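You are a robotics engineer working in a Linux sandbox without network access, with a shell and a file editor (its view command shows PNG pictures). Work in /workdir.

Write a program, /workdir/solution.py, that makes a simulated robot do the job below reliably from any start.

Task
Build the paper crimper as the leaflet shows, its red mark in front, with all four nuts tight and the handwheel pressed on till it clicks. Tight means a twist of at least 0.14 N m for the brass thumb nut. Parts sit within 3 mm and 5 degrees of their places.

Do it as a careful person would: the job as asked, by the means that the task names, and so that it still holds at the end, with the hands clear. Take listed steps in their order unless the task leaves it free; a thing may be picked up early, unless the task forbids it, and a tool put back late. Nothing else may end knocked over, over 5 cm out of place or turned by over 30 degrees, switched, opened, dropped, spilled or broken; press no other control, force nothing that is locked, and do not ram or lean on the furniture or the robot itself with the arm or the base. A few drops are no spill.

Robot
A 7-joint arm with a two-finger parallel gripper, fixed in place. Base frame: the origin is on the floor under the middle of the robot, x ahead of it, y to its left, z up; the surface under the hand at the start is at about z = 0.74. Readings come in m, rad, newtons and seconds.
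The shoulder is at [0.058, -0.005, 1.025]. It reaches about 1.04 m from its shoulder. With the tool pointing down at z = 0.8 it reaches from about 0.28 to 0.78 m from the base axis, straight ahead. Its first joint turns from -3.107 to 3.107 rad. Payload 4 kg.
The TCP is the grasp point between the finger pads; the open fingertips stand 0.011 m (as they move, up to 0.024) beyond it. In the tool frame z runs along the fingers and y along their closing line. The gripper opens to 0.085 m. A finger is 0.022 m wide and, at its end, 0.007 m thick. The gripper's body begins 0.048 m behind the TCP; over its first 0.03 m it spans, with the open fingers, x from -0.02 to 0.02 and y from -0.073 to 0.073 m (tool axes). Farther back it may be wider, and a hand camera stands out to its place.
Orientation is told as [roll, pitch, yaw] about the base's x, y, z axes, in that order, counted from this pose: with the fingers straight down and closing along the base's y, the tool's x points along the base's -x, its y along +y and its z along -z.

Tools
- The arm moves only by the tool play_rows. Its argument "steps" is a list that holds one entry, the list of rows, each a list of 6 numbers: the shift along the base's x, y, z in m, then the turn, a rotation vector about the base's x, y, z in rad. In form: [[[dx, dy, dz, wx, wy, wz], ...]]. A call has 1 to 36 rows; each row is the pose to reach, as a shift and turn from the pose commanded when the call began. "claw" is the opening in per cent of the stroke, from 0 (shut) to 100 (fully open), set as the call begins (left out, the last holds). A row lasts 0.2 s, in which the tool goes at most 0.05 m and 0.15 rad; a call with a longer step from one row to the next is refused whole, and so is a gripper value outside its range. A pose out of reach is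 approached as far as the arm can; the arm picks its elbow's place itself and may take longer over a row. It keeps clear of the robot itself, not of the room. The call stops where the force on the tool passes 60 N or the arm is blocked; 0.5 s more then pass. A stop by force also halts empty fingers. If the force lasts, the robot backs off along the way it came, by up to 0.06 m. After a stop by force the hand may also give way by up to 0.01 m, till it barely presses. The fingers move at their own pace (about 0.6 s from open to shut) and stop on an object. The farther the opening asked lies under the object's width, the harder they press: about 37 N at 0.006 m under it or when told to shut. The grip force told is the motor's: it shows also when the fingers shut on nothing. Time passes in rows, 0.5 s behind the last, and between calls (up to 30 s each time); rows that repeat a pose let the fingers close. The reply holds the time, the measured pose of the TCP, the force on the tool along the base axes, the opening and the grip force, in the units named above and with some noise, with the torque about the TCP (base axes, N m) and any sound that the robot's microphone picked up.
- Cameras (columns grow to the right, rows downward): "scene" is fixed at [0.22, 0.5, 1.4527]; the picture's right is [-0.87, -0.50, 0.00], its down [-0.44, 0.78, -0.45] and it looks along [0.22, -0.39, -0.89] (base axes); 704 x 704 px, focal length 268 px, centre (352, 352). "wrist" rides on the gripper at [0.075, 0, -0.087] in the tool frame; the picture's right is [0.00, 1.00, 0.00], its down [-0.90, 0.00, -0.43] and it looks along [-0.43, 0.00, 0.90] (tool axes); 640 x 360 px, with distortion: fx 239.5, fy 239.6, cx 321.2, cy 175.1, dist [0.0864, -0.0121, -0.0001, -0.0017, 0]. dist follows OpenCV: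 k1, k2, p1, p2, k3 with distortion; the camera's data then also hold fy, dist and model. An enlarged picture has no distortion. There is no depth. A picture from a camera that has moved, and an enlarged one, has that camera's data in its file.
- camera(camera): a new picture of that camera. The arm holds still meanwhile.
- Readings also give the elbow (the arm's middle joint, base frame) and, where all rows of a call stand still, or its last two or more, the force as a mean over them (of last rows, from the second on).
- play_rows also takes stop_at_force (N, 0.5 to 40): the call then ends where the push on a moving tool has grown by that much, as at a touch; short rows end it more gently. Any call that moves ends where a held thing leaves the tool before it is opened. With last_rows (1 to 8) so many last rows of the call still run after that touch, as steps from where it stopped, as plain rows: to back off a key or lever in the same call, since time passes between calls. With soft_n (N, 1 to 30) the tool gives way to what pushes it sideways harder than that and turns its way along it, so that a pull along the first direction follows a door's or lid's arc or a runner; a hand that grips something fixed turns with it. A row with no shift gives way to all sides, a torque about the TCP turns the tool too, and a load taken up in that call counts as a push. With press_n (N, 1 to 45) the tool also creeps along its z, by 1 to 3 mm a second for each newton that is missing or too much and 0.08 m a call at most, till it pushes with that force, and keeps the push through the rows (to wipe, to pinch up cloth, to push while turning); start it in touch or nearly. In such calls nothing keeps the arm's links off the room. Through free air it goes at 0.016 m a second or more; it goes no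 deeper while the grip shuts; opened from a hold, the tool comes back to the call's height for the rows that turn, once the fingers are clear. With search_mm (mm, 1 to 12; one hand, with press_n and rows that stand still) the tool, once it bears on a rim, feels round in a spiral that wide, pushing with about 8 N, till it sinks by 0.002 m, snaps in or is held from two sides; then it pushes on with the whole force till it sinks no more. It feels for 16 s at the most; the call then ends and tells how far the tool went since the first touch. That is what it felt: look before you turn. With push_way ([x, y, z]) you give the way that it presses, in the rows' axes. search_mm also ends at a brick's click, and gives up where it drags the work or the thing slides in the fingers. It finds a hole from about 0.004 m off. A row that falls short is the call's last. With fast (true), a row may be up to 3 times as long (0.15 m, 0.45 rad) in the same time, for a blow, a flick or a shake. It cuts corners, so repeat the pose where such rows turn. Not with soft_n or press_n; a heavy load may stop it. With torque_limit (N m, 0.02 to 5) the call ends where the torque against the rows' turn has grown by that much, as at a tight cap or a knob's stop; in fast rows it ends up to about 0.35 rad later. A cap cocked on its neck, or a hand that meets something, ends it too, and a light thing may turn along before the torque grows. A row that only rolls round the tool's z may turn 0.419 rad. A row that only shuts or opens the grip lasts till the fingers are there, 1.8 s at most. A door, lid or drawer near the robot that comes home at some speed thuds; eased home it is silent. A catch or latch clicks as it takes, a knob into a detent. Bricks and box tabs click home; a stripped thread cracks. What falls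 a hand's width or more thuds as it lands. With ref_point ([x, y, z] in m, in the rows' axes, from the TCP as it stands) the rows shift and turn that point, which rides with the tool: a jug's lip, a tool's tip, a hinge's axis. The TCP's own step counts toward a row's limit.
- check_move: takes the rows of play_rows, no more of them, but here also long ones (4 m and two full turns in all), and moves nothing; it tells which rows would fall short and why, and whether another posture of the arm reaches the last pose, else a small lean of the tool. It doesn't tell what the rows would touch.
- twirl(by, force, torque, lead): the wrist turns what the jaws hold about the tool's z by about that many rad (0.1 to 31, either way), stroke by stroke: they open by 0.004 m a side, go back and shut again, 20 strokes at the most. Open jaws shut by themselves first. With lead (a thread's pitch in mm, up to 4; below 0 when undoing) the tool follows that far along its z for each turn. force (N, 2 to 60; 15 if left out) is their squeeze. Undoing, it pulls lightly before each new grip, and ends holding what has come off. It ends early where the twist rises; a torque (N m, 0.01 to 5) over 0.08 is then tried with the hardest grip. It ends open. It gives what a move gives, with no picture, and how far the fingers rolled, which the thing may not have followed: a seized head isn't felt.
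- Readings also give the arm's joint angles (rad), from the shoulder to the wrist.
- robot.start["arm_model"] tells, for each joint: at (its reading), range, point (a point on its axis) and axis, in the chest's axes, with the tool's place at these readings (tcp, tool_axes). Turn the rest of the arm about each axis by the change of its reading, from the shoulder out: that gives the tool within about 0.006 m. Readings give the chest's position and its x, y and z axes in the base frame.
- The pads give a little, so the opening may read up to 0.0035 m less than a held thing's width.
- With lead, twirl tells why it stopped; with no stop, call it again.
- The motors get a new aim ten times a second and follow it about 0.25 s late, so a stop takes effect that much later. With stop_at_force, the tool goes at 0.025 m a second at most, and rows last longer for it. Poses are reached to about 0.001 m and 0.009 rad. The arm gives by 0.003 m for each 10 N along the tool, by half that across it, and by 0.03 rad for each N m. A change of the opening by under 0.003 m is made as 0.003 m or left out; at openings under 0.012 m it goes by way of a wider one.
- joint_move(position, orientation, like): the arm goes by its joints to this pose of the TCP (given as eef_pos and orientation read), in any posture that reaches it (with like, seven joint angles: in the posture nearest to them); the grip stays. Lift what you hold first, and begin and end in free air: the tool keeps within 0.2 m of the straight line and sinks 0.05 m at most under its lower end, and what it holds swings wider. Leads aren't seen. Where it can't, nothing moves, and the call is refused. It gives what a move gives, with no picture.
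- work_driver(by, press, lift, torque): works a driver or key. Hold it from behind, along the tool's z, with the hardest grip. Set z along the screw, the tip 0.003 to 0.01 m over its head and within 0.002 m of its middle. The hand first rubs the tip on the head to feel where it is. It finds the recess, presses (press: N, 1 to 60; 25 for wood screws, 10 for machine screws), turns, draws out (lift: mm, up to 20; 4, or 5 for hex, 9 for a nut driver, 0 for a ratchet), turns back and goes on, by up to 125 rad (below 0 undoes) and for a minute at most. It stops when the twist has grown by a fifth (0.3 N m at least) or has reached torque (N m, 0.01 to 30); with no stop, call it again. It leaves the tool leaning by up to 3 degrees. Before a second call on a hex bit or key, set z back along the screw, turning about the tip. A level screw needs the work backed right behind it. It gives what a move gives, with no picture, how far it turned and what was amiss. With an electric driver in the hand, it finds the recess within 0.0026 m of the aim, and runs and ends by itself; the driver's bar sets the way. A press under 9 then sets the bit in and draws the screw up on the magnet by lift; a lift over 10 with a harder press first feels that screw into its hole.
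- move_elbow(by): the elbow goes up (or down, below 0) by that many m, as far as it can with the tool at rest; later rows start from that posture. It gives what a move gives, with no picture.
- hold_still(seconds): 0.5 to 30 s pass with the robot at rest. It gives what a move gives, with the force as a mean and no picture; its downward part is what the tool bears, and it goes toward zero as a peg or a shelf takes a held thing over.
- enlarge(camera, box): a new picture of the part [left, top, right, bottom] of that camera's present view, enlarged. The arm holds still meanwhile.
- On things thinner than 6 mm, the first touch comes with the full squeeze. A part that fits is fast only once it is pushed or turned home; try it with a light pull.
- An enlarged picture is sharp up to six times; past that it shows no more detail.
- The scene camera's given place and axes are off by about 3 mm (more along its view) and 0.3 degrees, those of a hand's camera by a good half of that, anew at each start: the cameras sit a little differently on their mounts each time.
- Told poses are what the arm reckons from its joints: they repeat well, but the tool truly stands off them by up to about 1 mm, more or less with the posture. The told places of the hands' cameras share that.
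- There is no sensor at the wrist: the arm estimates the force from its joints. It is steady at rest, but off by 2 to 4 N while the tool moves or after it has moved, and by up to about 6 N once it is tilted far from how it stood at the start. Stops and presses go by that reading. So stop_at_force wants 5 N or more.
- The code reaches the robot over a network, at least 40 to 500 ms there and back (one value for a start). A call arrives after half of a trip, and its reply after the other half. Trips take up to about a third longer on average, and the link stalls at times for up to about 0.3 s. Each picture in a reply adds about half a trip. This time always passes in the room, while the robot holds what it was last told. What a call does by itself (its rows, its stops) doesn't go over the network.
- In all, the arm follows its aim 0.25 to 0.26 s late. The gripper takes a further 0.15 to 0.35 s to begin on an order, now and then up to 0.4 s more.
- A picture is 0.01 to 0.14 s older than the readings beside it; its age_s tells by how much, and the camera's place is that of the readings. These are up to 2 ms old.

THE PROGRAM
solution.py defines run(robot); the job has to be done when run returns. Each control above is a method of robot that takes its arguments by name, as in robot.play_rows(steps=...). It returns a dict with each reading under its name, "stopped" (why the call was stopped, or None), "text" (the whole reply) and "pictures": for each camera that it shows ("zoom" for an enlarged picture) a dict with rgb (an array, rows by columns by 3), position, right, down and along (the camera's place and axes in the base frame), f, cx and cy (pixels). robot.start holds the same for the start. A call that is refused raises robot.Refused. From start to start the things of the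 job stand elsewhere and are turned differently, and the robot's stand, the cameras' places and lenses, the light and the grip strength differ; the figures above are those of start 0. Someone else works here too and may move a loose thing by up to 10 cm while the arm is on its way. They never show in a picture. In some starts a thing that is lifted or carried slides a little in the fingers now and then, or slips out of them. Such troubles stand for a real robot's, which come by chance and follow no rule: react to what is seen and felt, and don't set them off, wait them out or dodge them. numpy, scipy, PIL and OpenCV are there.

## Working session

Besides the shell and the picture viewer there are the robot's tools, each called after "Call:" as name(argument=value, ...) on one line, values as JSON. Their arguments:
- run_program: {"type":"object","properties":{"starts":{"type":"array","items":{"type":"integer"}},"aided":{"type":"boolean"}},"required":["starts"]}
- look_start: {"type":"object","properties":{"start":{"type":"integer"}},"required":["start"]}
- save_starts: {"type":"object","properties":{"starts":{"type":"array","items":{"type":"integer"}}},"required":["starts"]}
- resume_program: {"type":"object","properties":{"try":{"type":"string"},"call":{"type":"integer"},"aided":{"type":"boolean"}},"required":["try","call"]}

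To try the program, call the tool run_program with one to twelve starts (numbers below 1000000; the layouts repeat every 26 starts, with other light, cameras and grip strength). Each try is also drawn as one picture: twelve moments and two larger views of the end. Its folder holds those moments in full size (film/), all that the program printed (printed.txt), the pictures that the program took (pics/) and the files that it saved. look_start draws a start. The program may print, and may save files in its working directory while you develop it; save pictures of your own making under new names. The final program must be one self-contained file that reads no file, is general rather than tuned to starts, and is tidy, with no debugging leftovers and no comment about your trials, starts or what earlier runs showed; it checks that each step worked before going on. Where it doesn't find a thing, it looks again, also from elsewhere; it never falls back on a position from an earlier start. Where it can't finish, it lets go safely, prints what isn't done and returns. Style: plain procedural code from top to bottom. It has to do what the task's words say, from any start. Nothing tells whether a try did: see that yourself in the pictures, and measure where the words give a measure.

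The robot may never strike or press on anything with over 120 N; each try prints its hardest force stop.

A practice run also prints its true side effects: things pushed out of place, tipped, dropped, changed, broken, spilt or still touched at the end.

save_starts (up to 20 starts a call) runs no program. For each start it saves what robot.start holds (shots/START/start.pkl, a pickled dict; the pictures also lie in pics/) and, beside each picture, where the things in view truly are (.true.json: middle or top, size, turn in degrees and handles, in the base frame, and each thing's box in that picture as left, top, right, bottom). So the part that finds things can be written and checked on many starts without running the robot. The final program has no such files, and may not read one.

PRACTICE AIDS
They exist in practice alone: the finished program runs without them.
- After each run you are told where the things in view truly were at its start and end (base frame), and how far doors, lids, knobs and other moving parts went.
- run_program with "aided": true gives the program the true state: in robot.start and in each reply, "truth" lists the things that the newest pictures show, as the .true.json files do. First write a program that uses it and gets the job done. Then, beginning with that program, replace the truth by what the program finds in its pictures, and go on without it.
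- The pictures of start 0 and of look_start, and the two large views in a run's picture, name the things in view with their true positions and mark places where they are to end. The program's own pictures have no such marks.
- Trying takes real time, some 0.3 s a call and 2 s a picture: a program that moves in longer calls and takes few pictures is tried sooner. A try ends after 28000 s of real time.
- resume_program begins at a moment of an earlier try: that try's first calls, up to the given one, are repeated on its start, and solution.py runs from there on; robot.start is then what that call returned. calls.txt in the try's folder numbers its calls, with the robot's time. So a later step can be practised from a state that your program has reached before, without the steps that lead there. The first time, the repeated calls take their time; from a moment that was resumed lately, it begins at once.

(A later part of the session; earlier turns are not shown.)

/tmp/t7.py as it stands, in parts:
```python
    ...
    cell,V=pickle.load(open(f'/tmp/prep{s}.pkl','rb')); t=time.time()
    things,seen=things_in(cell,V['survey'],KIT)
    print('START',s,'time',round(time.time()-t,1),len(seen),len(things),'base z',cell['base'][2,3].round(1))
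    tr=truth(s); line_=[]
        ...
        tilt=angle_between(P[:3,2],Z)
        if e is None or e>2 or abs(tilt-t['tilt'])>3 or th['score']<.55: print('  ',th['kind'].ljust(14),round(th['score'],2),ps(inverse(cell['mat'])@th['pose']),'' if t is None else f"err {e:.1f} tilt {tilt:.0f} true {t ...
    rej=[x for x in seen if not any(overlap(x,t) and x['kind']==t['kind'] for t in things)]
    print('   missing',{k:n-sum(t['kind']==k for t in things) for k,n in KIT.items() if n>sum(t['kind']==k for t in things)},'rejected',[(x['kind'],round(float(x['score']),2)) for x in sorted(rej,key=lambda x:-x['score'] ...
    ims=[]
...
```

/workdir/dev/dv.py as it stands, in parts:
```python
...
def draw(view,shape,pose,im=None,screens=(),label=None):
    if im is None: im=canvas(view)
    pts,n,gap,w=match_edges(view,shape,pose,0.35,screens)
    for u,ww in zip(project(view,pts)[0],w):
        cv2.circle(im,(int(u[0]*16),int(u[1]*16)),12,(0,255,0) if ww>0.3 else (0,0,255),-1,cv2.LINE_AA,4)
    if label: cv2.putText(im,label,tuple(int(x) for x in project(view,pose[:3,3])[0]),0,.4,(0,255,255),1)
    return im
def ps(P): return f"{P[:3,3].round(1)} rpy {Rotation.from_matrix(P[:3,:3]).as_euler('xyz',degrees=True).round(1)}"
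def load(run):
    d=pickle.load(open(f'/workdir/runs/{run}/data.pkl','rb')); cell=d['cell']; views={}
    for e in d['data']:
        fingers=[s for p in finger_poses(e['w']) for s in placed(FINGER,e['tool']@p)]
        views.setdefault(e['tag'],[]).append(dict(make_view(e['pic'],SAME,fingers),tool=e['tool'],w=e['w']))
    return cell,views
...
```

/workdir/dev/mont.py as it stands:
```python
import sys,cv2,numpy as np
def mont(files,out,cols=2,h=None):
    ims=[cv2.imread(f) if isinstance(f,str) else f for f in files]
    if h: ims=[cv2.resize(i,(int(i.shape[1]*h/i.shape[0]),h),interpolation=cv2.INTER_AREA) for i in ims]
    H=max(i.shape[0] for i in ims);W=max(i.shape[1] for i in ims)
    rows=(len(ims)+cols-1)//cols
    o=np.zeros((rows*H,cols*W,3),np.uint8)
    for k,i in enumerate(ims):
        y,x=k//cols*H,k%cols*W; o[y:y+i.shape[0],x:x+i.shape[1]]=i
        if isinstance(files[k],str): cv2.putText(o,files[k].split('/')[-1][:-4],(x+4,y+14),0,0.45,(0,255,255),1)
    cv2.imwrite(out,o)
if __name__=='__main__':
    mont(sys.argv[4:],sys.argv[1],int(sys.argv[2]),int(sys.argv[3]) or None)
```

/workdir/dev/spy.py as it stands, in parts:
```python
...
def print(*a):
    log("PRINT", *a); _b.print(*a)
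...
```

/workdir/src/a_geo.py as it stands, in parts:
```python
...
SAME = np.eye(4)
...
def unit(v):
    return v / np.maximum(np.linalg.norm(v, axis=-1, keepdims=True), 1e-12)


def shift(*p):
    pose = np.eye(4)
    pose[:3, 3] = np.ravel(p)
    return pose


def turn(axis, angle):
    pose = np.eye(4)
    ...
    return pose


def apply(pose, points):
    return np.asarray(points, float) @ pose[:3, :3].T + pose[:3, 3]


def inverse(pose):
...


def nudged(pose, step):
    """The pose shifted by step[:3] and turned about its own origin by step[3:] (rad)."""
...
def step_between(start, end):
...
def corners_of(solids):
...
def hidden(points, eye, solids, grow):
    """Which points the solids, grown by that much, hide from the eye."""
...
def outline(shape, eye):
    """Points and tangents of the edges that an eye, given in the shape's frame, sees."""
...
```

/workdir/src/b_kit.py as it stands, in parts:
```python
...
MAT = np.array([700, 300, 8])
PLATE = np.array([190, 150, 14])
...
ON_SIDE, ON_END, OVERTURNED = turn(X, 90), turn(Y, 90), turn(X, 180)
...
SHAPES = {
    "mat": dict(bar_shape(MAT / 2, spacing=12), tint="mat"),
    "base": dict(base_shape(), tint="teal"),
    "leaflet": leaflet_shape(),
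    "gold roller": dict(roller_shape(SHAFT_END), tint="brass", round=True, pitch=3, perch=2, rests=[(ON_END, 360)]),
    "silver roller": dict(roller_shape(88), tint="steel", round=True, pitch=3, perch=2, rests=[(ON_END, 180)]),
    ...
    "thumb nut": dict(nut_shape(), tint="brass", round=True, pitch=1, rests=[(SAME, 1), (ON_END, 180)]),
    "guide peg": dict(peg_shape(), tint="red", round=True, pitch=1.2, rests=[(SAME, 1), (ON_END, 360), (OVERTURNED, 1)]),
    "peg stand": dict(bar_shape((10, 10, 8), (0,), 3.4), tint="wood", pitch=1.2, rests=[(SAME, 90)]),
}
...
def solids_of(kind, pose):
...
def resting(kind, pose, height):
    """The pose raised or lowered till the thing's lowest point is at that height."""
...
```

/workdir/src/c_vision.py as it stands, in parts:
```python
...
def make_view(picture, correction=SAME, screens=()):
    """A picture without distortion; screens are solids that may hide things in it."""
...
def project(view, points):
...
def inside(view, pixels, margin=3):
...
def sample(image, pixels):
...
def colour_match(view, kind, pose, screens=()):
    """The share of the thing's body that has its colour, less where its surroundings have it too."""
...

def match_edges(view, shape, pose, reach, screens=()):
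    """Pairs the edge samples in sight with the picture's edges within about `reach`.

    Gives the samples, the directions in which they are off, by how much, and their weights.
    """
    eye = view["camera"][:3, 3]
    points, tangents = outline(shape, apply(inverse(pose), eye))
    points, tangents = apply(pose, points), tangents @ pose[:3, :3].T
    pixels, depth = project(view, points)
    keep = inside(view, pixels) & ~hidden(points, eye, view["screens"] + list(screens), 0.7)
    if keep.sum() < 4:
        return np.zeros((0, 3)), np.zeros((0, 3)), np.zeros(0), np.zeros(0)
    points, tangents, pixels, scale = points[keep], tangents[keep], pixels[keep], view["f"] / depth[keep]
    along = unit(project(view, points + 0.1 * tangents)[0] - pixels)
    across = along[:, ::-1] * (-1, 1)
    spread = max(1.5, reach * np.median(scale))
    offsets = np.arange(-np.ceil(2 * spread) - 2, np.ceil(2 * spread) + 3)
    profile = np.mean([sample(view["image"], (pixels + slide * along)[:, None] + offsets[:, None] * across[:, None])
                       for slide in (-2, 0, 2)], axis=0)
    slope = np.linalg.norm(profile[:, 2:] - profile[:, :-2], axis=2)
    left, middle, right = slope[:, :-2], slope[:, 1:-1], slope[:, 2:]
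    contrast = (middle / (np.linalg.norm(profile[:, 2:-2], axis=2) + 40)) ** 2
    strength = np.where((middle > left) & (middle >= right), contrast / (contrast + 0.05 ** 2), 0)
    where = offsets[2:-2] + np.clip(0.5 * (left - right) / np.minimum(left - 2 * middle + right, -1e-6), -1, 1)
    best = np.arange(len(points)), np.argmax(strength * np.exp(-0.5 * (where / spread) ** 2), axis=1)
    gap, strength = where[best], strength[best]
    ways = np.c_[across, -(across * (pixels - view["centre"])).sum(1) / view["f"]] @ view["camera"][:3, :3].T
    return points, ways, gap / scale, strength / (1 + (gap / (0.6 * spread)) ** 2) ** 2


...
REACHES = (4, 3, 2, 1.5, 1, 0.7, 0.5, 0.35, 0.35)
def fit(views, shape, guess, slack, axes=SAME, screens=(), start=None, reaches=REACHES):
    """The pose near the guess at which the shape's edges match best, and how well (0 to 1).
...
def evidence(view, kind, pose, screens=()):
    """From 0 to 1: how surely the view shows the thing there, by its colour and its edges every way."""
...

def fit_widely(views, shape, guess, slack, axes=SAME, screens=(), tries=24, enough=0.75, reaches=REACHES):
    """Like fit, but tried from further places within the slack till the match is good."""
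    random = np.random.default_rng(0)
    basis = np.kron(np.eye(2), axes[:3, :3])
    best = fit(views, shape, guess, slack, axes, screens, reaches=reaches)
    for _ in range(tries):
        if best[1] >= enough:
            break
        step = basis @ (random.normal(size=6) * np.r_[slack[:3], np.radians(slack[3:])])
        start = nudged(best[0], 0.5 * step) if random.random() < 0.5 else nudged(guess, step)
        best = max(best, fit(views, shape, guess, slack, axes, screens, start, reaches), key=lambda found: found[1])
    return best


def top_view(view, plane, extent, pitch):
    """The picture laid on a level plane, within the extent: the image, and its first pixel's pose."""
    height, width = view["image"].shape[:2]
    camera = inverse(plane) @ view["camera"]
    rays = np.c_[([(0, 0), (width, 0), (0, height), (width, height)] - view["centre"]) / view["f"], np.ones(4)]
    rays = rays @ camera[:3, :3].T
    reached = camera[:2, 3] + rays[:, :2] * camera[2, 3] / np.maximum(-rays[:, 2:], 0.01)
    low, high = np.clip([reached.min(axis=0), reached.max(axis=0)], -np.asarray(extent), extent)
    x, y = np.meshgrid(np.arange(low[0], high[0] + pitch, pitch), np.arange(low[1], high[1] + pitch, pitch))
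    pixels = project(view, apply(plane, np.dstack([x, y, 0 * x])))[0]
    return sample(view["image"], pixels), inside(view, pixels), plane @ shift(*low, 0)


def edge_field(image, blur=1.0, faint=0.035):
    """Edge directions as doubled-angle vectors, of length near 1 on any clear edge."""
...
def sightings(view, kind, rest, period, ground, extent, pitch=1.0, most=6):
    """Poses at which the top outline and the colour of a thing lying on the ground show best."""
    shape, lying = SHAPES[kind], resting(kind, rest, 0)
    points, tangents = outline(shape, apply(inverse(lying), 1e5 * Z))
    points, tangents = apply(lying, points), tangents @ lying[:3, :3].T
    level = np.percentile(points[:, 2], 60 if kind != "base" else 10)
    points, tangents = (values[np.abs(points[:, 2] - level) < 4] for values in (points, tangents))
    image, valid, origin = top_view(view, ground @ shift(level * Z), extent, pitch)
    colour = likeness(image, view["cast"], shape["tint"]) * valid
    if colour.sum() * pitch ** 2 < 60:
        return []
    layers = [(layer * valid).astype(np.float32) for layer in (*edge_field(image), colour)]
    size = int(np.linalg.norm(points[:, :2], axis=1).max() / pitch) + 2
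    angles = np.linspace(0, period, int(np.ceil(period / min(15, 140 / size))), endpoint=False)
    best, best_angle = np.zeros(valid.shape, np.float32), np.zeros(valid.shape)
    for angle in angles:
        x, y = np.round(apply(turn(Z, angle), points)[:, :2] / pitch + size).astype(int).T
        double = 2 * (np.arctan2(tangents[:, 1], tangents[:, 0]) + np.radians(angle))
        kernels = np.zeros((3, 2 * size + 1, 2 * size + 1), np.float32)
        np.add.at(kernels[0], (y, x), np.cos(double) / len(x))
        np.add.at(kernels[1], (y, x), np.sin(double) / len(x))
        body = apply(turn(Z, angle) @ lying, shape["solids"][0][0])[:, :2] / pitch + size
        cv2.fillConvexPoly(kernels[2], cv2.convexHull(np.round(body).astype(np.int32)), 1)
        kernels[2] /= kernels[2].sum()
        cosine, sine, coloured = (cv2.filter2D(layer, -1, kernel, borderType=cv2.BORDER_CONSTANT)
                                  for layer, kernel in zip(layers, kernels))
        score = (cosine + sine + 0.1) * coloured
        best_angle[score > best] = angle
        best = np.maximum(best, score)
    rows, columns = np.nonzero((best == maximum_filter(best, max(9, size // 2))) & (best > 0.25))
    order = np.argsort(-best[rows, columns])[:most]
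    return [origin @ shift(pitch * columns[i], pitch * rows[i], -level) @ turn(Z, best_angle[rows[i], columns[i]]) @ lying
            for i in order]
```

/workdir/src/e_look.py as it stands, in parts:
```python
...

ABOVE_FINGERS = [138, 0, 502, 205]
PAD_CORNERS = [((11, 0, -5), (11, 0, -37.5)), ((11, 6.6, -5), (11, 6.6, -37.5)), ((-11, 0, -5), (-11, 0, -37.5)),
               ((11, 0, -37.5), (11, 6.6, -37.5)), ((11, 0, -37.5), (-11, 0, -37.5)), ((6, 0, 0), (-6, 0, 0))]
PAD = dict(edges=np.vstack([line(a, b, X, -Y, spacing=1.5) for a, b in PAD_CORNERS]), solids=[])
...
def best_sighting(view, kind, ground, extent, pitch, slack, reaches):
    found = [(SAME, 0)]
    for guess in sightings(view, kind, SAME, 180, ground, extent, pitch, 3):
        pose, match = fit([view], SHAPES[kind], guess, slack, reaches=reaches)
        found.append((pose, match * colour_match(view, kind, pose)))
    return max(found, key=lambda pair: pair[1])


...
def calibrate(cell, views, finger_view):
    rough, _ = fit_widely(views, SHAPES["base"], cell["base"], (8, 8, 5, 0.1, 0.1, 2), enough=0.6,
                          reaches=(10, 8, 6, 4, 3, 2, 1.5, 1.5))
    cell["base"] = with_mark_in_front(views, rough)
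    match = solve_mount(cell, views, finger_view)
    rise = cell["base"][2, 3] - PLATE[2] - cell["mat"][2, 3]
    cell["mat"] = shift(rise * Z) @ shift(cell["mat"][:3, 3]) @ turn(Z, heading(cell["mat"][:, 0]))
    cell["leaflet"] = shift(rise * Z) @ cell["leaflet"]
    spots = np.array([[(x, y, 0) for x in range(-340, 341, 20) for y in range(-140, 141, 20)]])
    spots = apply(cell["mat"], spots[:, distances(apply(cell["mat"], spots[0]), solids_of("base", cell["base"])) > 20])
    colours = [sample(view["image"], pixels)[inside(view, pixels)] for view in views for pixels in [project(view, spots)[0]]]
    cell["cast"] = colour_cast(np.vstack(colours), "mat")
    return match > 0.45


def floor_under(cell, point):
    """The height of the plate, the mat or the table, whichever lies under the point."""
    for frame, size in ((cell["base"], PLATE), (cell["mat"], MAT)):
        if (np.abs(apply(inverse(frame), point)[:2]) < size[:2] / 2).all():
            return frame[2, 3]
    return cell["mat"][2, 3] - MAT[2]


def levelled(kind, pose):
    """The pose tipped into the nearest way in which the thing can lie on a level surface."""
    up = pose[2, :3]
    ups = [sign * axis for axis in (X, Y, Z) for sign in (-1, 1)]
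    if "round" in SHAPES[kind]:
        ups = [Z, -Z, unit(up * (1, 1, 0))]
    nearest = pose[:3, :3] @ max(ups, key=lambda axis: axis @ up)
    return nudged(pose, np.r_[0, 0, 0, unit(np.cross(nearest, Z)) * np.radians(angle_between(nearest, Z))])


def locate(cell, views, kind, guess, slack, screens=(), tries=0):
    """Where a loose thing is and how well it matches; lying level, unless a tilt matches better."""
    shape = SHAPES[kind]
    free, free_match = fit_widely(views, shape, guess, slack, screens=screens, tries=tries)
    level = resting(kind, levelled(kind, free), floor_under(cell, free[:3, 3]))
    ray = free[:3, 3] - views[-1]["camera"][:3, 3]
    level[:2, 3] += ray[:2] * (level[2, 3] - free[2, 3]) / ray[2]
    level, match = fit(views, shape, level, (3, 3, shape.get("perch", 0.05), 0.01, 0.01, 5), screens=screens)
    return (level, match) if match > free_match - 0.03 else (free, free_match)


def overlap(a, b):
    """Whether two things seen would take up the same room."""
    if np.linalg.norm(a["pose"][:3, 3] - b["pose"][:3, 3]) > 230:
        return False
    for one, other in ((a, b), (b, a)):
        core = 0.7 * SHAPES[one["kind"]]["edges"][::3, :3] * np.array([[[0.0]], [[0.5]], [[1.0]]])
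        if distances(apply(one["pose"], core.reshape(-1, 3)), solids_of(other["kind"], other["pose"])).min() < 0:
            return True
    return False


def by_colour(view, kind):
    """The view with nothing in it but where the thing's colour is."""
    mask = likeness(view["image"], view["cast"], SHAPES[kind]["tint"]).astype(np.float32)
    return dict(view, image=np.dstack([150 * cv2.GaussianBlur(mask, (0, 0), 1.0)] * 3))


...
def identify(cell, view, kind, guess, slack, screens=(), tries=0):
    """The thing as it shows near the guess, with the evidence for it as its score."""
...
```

View /tmp/a.png

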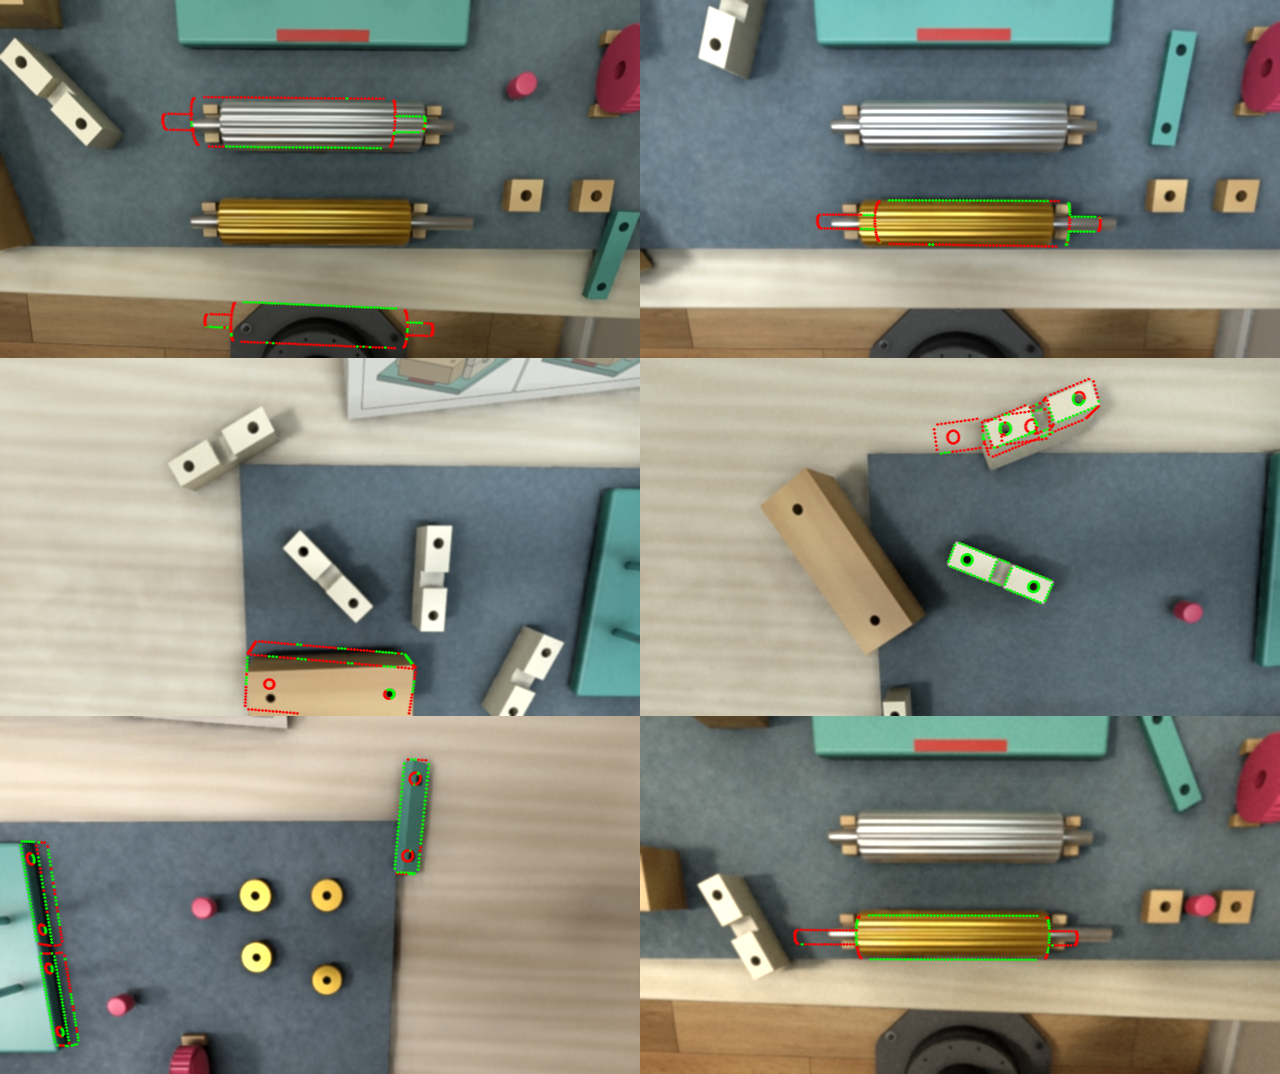

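```bash
cd /workdir && python3 - <<'E'
p='src/c_vision.py'; s=open(p).read()
i=s.index('def match_edges'); j=s.index('    across = along[:, ::-1]')
s=s[:i]+'''def edges_in_sight(view, shape, pose, screens):
    """The edge samples that the view shows: points, pixels, directions there, and pixels per mm."""
    eye = view["camera"][:3, 3]
    points, tangents = outline(shape, apply(inverse(pose), eye))
    points, tangents = apply(pose, points), tangents @ pose[:3, :3].T
    pixels, depth = project(view, points)
    keep = inside(view, pixels) & ~hidden(points, eye, view["screens"] + list(screens), 0.7)
    along = unit(project(view, points + 0.1 * tangents)[0] - pixels)
    return points[keep], pixels[keep], along[keep], view["f"] / depth[keep]


def match_edges(view, shape, pose, reach, screens=()):
    """Pairs the edge samples in sight with the picture's edges within about `reach`.

    Gives the samples, the directions in which they are off, by how much, and their weights.
    """
    points, pixels, along, scale = edges_in_sight(view, shape, pose, screens)
    if len(points) < 4:
        return np.zeros((0, 3)), np.zeros((0, 3)), np.zeros(0), np.zeros(0)
'''+s[j:]
i=s.index('def fit_widely'); j=s.index('def top_view')
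s=s[:i]+'''def doubled(directions):
    """Directions as doubled-angle vectors, weighted so that rare ones count as much as common ones."""
    angle = 2 * np.arctan2(directions[:, 1], directions[:, 0])
    vectors = np.c_[np.cos(angle), np.sin(angle)]
    weights = 1 / (np.exp(3 * (vectors @ vectors.T - 1)).mean(axis=1) + 0.1)
    return vectors * weights[:, None] / weights.sum()


def likely_poses(view, shape, guess, slack, span, axes=SAME, screens=(), turns=40, most=4):
    """The guess turned within the slack and shifted across the view, in the ways that match best."""
    depth = project(view, guess[:3, 3])[1]
    scale = min(1, 1.4 * depth / view["f"])
    field = np.dstack(edge_field(cv2.resize(view["image"], None, fx=scale, fy=scale, interpolation=cv2.INTER_AREA)))
    steps = np.arange(-span, span + 0.1, max(1, span / 20))
    offsets = np.array(list(itertools.product(steps, steps)))
    spins = np.random.default_rng(0).uniform(-2, 2, (turns, 3)) * np.radians(slack[3:]) @ axes[:3, :3].T
    found = []
    for spin in np.vstack([np.zeros(3), spins]):
        pose = nudged(guess, np.r_[0, 0, 0, spin])
        _, pixels, along, _ = edges_in_sight(view, shape, pose, screens)
        if len(pixels) > 10:
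            shifted = scale * (pixels[:, None] + 0.5 + offsets * view["f"] / depth) - 0.5
            score = np.einsum("ijk,ik->j", sample(field, shifted), doubled(along))
            found.append((score.max(), shift(view["camera"][:3, :2] @ offsets[score.argmax()]) @ pose))
    return [pose for _, pose in sorted(found, key=lambda pair: -pair[0])[:most]]


'''+s[j:]
s=s.replace('''    points, tangents = (values[np.abs(points[:, 2] - level) < 4] for values in (points, tangents))
''','''    points, tangents = (values[np.abs(points[:, 2] - level) < (16 if "round" in shape else 4)] for values in (points, tangents))
''')
s=s.replace('''        double = 2 * (np.arctan2(tangents[:, 1], tangents[:, 0]) + np.radians(angle))
''','''        double = doubled(apply(turn(Z, angle), tangents))
''').replace("np.cos(double) / len(x)","double[:, 0]").replace("np.sin(double) / len(x)","double[:, 1]")
i=s.index('    rows, columns = np.nonzero((best ==')
s=s[:i]+'''    peaks = np.argwhere((best == maximum_filter(best, max(9, size // 2))) & (best > 0.2))
    found = [(best[row, column], origin @ shift(pitch * column, pitch * row, -level) @ turn(Z, best_angle[row, column]) @ lying)
             for row, column in peaks]
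    return sorted(found, key=lambda pair: -pair[0])[:most]
'''
s=s.replace('''"""Poses at which the top outline and the colour of a thing lying on the ground show best."""''','''"""Scores and poses at which the top outline and the colour of a thing on the ground show best."""''')
open(p,'w').write(s)

p='src/e_look.py'; s=open(p).read()
s=s.replace("    for guess in sightings(view, kind, SAME","    for _, guess in sightings(view, kind, SAME")
s=s.replace('''    rough, _ = fit_widely(views, SHAPES["base"], cell["base"], (8, 8, 5, 0.1, 0.1, 2), enough=0.6,
                          reaches=(10, 8, 6, 4, 3, 2, 1.5, 1.5))
''','''    slack = (8, 8, 5, 0.1, 0.1, 2)
    guesses = likely_poses(views[1], SHAPES["base"], cell["base"], slack, 30, turns=12)
    rough, _ = max((fit(views, SHAPES["base"], guess, slack, reaches=(6, 4, 3, 2, 1.5, 1.5)) for guess in guesses),
                   key=lambda pair: pair[1])
''')
i=s.index('def floor_under'); j=s.index('def levelled')
s=s[:i]+'''def floor_under(cell, points):
    """The height of the plate, the mat or the table, whichever lies under each point."""
    height = np.full(np.shape(points)[:-1], cell["mat"][2, 3] - MAT[2])
    for frame, size in ((cell["mat"], MAT), (cell["base"], PLATE)):
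        height = np.where((np.abs(apply(inverse(frame), points)[..., :2]) < size[:2] / 2).all(axis=-1), frame[2, 3], height)
    return height


'''+s[j:]
i=s.index('def locate'); j=s.index('def overlap')
s=s[:i]+'''def locate(cell, view, kind, guess, screens):
    """The thing as it shows at about the guess; lying level, unless a tilt matches clearly better."""
    shape = SHAPES[kind]
    free, _ = fit([view], shape, guess, (4, 4, 3, 10, 10, 8), screens=screens, reaches=REACHES[2:])
    level = shift(shape.get("perch", 0) * Z) @ resting(kind, levelled(kind, free), floor_under(cell, free[:3, 3]))
    ray = free[:3, 3] - view["camera"][:3, 3]
    level[:2, 3] += ray[:2] * (level[2, 3] - free[2, 3]) / ray[2]
    level, _ = fit([view], shape, level, (3, 3, 0.03, 0.01, 0.01, 5), screens=screens, reaches=REACHES[2:])
    on_an_edge = np.ptp(floor_under(cell, corners_of(solids_of(kind, free)))) > 0
    things = [dict(kind=kind, pose=pose, score=evidence(view, kind, pose, screens)) for pose in (level, free)]
    return things[0] if things[0]["score"] > things[1]["score"] - (0.03 if on_an_edge else 0.12) else things[1]


'''+s[j:]
i=s.index('def by_colour')
s=s[:i]+'''def identify(cell, view, kind, guess, span, screens, enough):
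    """The thing as it shows within the span round the guess, with the evidence for it as its score."""
    shape = SHAPES[kind]
    best = locate(cell, view, kind, guess, screens)
    if best["score"] < enough or "ends differ" in shape:
        slack, axes = ((0, 0, 0, 0, 0, 6), SAME) if "round" in shape else ((0, 0, 0, 20, 8, 4), guess)
        for pose, handicap in [(guess, 0), (guess @ OVERTURNED, 0.03)][:1 + ("ends differ" in shape)]:
            for start in likely_poses(view, shape, pose, slack, span, axes, screens, 12 if "round" in shape else 50):
                thing = locate(cell, view, kind, start, screens)
                best = thing if thing["score"] - handicap > best["score"] else best
    return best


def things_in(cell, views, wanted):
    """The loose things that the views show best, at most the wanted number of each kind."""
    taken = [dict(kind="base", pose=cell["base"])] + cell["built"]
    screens = [solid for thing in taken for solid in solids_of(thing["kind"], thing["pose"])]
    things = []
    for kind, count in wanted.items():
        found = []
        for rest, period in SHAPES[kind]["rests"]:
            guesses = [(score, guess, view) for view in views for score, guess in
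                       sightings(view, kind, rest, period, cell["mat"], MAT[:2] / 2 + 170, SHAPES[kind]["pitch"])]
            for _, guess, view in sorted(guesses, key=lambda entry: -entry[0])[:4 * count + 4]:
                sure = [thing for thing in found if thing["score"] > SURE]
                if any(overlap(dict(kind=kind, pose=guess), other) for other in taken + things + sure):
                    continue
                if len(sure) < count and colour_match(view, kind, guess, screens) > 0.3:
                    thing = identify(cell, view, kind, guess, 20 if "roller" in kind else 10, screens, 0.65)
                    pixels = project(view, apply(thing["pose"], SHAPES[kind]["edges"][:, :3]))[0]
                    thing["score"] *= inside(view, pixels).mean()
                    rivals = [other for other in found if overlap(thing, other)]
                    if (thing["score"] > max([0.3] + [rival["score"] for rival in rivals])
                            and not any(overlap(thing, other) for other in taken + things)):
                        found = [other for other in found if not overlap(thing, other)] + [thing]
            if sum(thing["score"] > SURE for thing in found) >= count:
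                break
        things += sorted(found, key=lambda thing: -thing["score"])[:count]
    return things
'''
s=s.replace("ABOVE_FINGERS = [138, 0, 502, 205]\n","ABOVE_FINGERS = [138, 0, 502, 205]\nSURE = 0.45\n")
open(p,'w').write(s)
p='src/b_kit.py'; s=open(p).read()
s=s.replace("perch=2","perch=1.2").replace('''KIT = {''','''for lopsided in ("gold roller", "handwheel", "guide peg"):
    SHAPES[lopsided]["ends differ"] = True
KIT = {''').replace("rests=[(SAME, 1), (ON_END, 360), (OVERTURNED, 1)]),\n    \"peg","rests=[(SAME, 1), (ON_END, 360)]),\n    \"peg")
open(p,'w').write(s)
E
python3 - <<'E'
s=open('/tmp/t7.py').read()
s=s.replace("things,seen=things_in","things=things_in").replace("len(seen),","")
s=s.replace("    rej=[x for x in seen if not any(overlap(x,t) and x['kind']==t['kind'] for t in things)]\n","")
s=s.replace(""",'rejected',[(x['kind'],round(float(x['score']),2)) for x in sorted(rej,key=lambda x:-x['score'])[:3]])""",")")
s=s.replace("if e is None or e>2 or abs(tilt-t['tilt'])>3 or th['score']<.55:","if (e is not None and (3<e<30 or abs(tilt-t['tilt'])>3)) or th['score']<.42 or (th['kind']=='handwheel' and (abs(th['pose'][:3,2]@cell['mat'][:3,0]-1)>.002)):")
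open('/tmp/t7.py','w').write(s)
E
export OMP_NUM_THREADS=1; (python3 /tmp/t7.py 0 1 2 3 4 > /tmp/o1 2>&1 & python3 /tmp/t7.py 5 6 7 8 9 11 > /tmp/o2 2>&1; wait); cat /tmp/o1 /tmp/o2 | grep -v "missing {}"
```

```text
START 0 time 22.0 19 base z 761.5
   guide peg      0.44 [232.8 -91.6   6.8] rpy [-180.     0.    11.9] err 1.3 tilt 180 true 0
   silver roller  0.36 [  0.2 -64.4  16.6] rpy [ 90.   84.3 -91.3] err 1.0 tilt 90 true 90
   thumb nut      0.52 [300.8 100.2   2.3] rpy [ 2.1 -3.4 -4.6] err 2.7 tilt 4 true 0
START 1 time 18.3 19 base z 761.7
   guide peg      0.52 [ 297.1 -128.7    6.8] rpy [-180.    -0.   -11.3] err 1.1 tilt 180 true 0
   thumb nut      0.51 [299.8 100.    1.9] rpy [ 0.3 -3.6 11.9] err 3.1 tilt 4 true 0
START 2 time 18.9 19 base z 761.3
   bearing block  0.66 [-253.9  159.1   16.5] rpy [-0.8 11.8 83.4] err 4.6 tilt 12 true 11
   thumb nut      0.56 [300.4  99.9   1.5] rpy [-0.1 -0.3  9.9] err 4.1 tilt 0 true 0
   thumb nut      0.42 [250.6  99.8   5.3] rpy [ 0. -0.  1.] err 1.5 tilt 0 true 0
   thumb nut      0.41 [250.3  40.2   5.3] rpy [ 0. -0.  0.] err 2.3 tilt 0 true 0
START 3 time 29.9 19 base z 762.4
   bearing cap    0.6 [193.3 157.4   6.4] rpy [ 17.5   6.6 171.4] err 6.3 tilt 19 true 23
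   guide peg      0.53 [ 215.3 -102.2    6.8] rpy [-180.     0.    11.9] err 2.0 tilt 180 true 0
START 4 time 38.4 19 base z 760.9
   bearing cap    0.84 [ 236.4 -138.3    2.5] rpy [  4.6   0.1 143.8] err 1.8 tilt 5 true 0
   guide peg      0.65 [313.3 133.7  18.4] rpy [  3.8  -1.6 -12. ] err 1.7 tilt 4 true 0
   guide peg      0.31 [219.3 -28.7   6.9] rpy [ 89.9  89.7 113.9] err 191.5 tilt 90 true 0
START 5 time 23.2 19 base z 763.1
   bearing cap    0.73 [292.2 146.7   4.4] rpy [-22.5   2.5 174. ] err 1.7 tilt 23 true 0
   thumb nut      0.66 [296.5  39.7   2.7] rpy [-7.8 -1.5  0.1] err 51.2 tilt 8 true 0
   thumb nut      0.54 [296.3 100.4   2. ] rpy [ 2.8 -0.3  5.5] err 3.1 tilt 3 true 0
START 6 time 25.2 19 base z 760.3
   bearing cap    0.51 [359.2 159.9   2. ] rpy [ 8.6  5.6 68.7] err 1.6 tilt 10 true 16
   guide peg      0.83 [ 296.7 -104.2    6.8] rpy [180.   -0.    5.5] err 1.2 tilt 180 true 0
   guide peg      0.49 [ 218.8 -111.7    6.8] rpy [180.   -0.   -4.6] err 2.5 tilt 180 true 0
   silver roller  0.39 [ -0.1 -66.3  16.7] rpy [-90.   86.6 -89.6] err 1.1 tilt 90 true 90
   thumb nut      0.56 [300.   99.9   1.6] rpy [-0.9  1.  -8.8] err 3.9 tilt 1 true 0
   thumb nut      0.41 [250.2  99.7   5.3] rpy [-0.  -0.  11.9] err 1.6 tilt 0 true 0
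START 7 time 20.4 19 base z 761.6
   bearing block  0.6 [-179.3   62.7   15.3] rpy [-15.4  -0.2  34.1] err 4.5 tilt 15 true 0
   bearing cap    0.54 [ 249.2 -158.1    2. ] rpy [ 7.2 -8.2 34.4] err 1.0 tilt 11 true 14
   silver roller  0.38 [ -5.4 -64.4  16.7] rpy [ 90.   88.6 -91. ] err 1.3 tilt 90 true 90
   thumb nut      0.55 [295.3 100.    0.9] rpy [ 0.1 -0.6  1. ] err 4.2 tilt 1 true 0
   thumb nut      0.42 [245.5  99.6   5.3] rpy [-0. -0. -0.] err 0.8 tilt 0 true 0
START 8 time 28.4 19 base z 762.2
   bearing cap    0.64 [344.4 146.2   3. ] rpy [ 6.8 -2.5  9.9] err 1.2 tilt 7 true 0
   bearing cap    0.56 [139.7 -12.5   4. ] rpy [ -5.3   1.9 119.4] err 0.7 tilt 6 true 0
   thumb nut      0.52 [250.2  38.9   3.4] rpy [-10.4   6.1  -0.5] err 2.0 tilt 12 true 0
START 9 time 37.3 19 base z 761.2
   bearing cap    0.63 [245.2 141.7   2.7] rpy [ 5.7  2.  15.5] err 1.7 tilt 6 true 0
   gold roller    0.39 [  -5.5 -129.    16.6] rpy [90.  84.3 89.3] err 0.4 tilt 90 true 90
   guide peg      0.35 [ 242.6 -127.7    6.8] rpy [180.   -0.   11.8] err 2.2 tilt 180 true 0
   silver roller  0.37 [ -0.3 -66.2  16.6] rpy [ 90.   83.3 -90.3] err 1.4 tilt 90 true 90
   thumb nut      0.51 [248.8 100.2   2.3] rpy [-1.   4.2 -4.6] err 2.9 tilt 4 true 0
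   thumb nut      0.41 [249.1  40.6   5.3] rpy [-0. -0.  0.] err 1.8 tilt 0 true 0
START 11 time 21.9 19 base z 762.4
   bearing cap    0.73 [334.9 138.6   3.6] rpy [-5.9 -0.3 92.4] err 1.1 tilt 6 true 0
   gold roller    0.42 [  -5.1 -131.6   16.7] rpy [-90.   88.1 -88.8] err 1.3 tilt 90 true 90
   silver roller  0.39 [ -0.2 -66.   16.6] rpy [ 90.   82.3 -90.3] err 0.5 tilt 90 true 90
   thumb nut      0.55 [299.9  99.6   1.4] rpy [-0.6 -2.9  1. ] err 3.7 tilt 3 true 0
```

```bash
cd /workdir && cat > /tmp/t9.py <<'E'
exec(open('dev/dv.py').read())
cell=pickle.load(open('/tmp/cell0.pkl','rb'))
D=pickle.load(open('runs/005_start0/data.pkl','rb'))
print([ (i,d['tag']) for i,d in enumerate(D)])
ims=[]
for tag,kind in [('peg','guide peg'),('nut','thumb nut'),('wheel','handwheel')]:
    vs=[dict(make_view(d['pic'],cell['correction']),cast=cell['cast']) for d in D if d['tag']==tag]
    c=[t for t in cell['loose'] if t['kind']==kind]
    th=min(c,key=lambda t:np.linalg.norm(project(vs[0],t['pose'][:3,3])[0]-(320,180)))
    g=th['pose'] if kind=='handwheel' else resting(kind,shift(th['pose'][:3,3]),cell['mat'][2,3])
    P,q=fit(vs,SHAPES[kind],g,(3,3,3,.01,.01,3))
    print(kind,len(vs),round(q,2),ps(inverse(cell['mat'])@P))
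    for v in vs:
        Q,q=fit([v],SHAPES[kind],P,(3,3,3,.01,.01,3)); print('   ',round(q,2),step_between(P,Q)[:3],round(evidence(v,kind,P),2))
    ims+=[draw(v,SHAPES[kind],P) for v in vs[:3]]
mont(ims,'/tmp/a.png',3,290)
E
python3 /tmp/t9.py
```

```text
[(0, 'base'), (1, 'base'), (2, 'base'), (3, 'base'), (4, 'base'), (5, 'base'), (6, 'base'), (7, 'base'), (8, 'base'), (9, 'stud'), (10, 'pin'), (11, 'block'), (12, 'block'), (13, 'block'), (14, 'table'), (15, 'table'), (16, 'roller'), (17, 'roller'), (18, 'roller'), (19, 'wheel'), (20, 'wheel'), (21, 'wheel'), (22, 'peg'), (23, 'nut'), (24, 'cap'), (25, 'finger'), (26, 'finger'), (27, 'finger'), (28, 'finger')]
guide peg 1 0.57 [235.  -92.4  19.5] rpy [ 0.  0. 45.]
    0.6 [ 0.24 -0.34  0.28] 0.65
thumb nut 1 0.87 [240.9  26.8   5.4] rpy [ 0.   0.  45.2]
    0.86 [-0.02  0.02 -0.03] 0.88
handwheel 3 0.4 [197.1 -32.   25.5] rpy [90.  88.8 89.9]
    0.56 [ 0.81 -0.47 -0.92] 0.37
    0.7 [0.48 0.55 0.81] 0.58
    0.58 [-0.69  0.3  -0.58] 0.49
```

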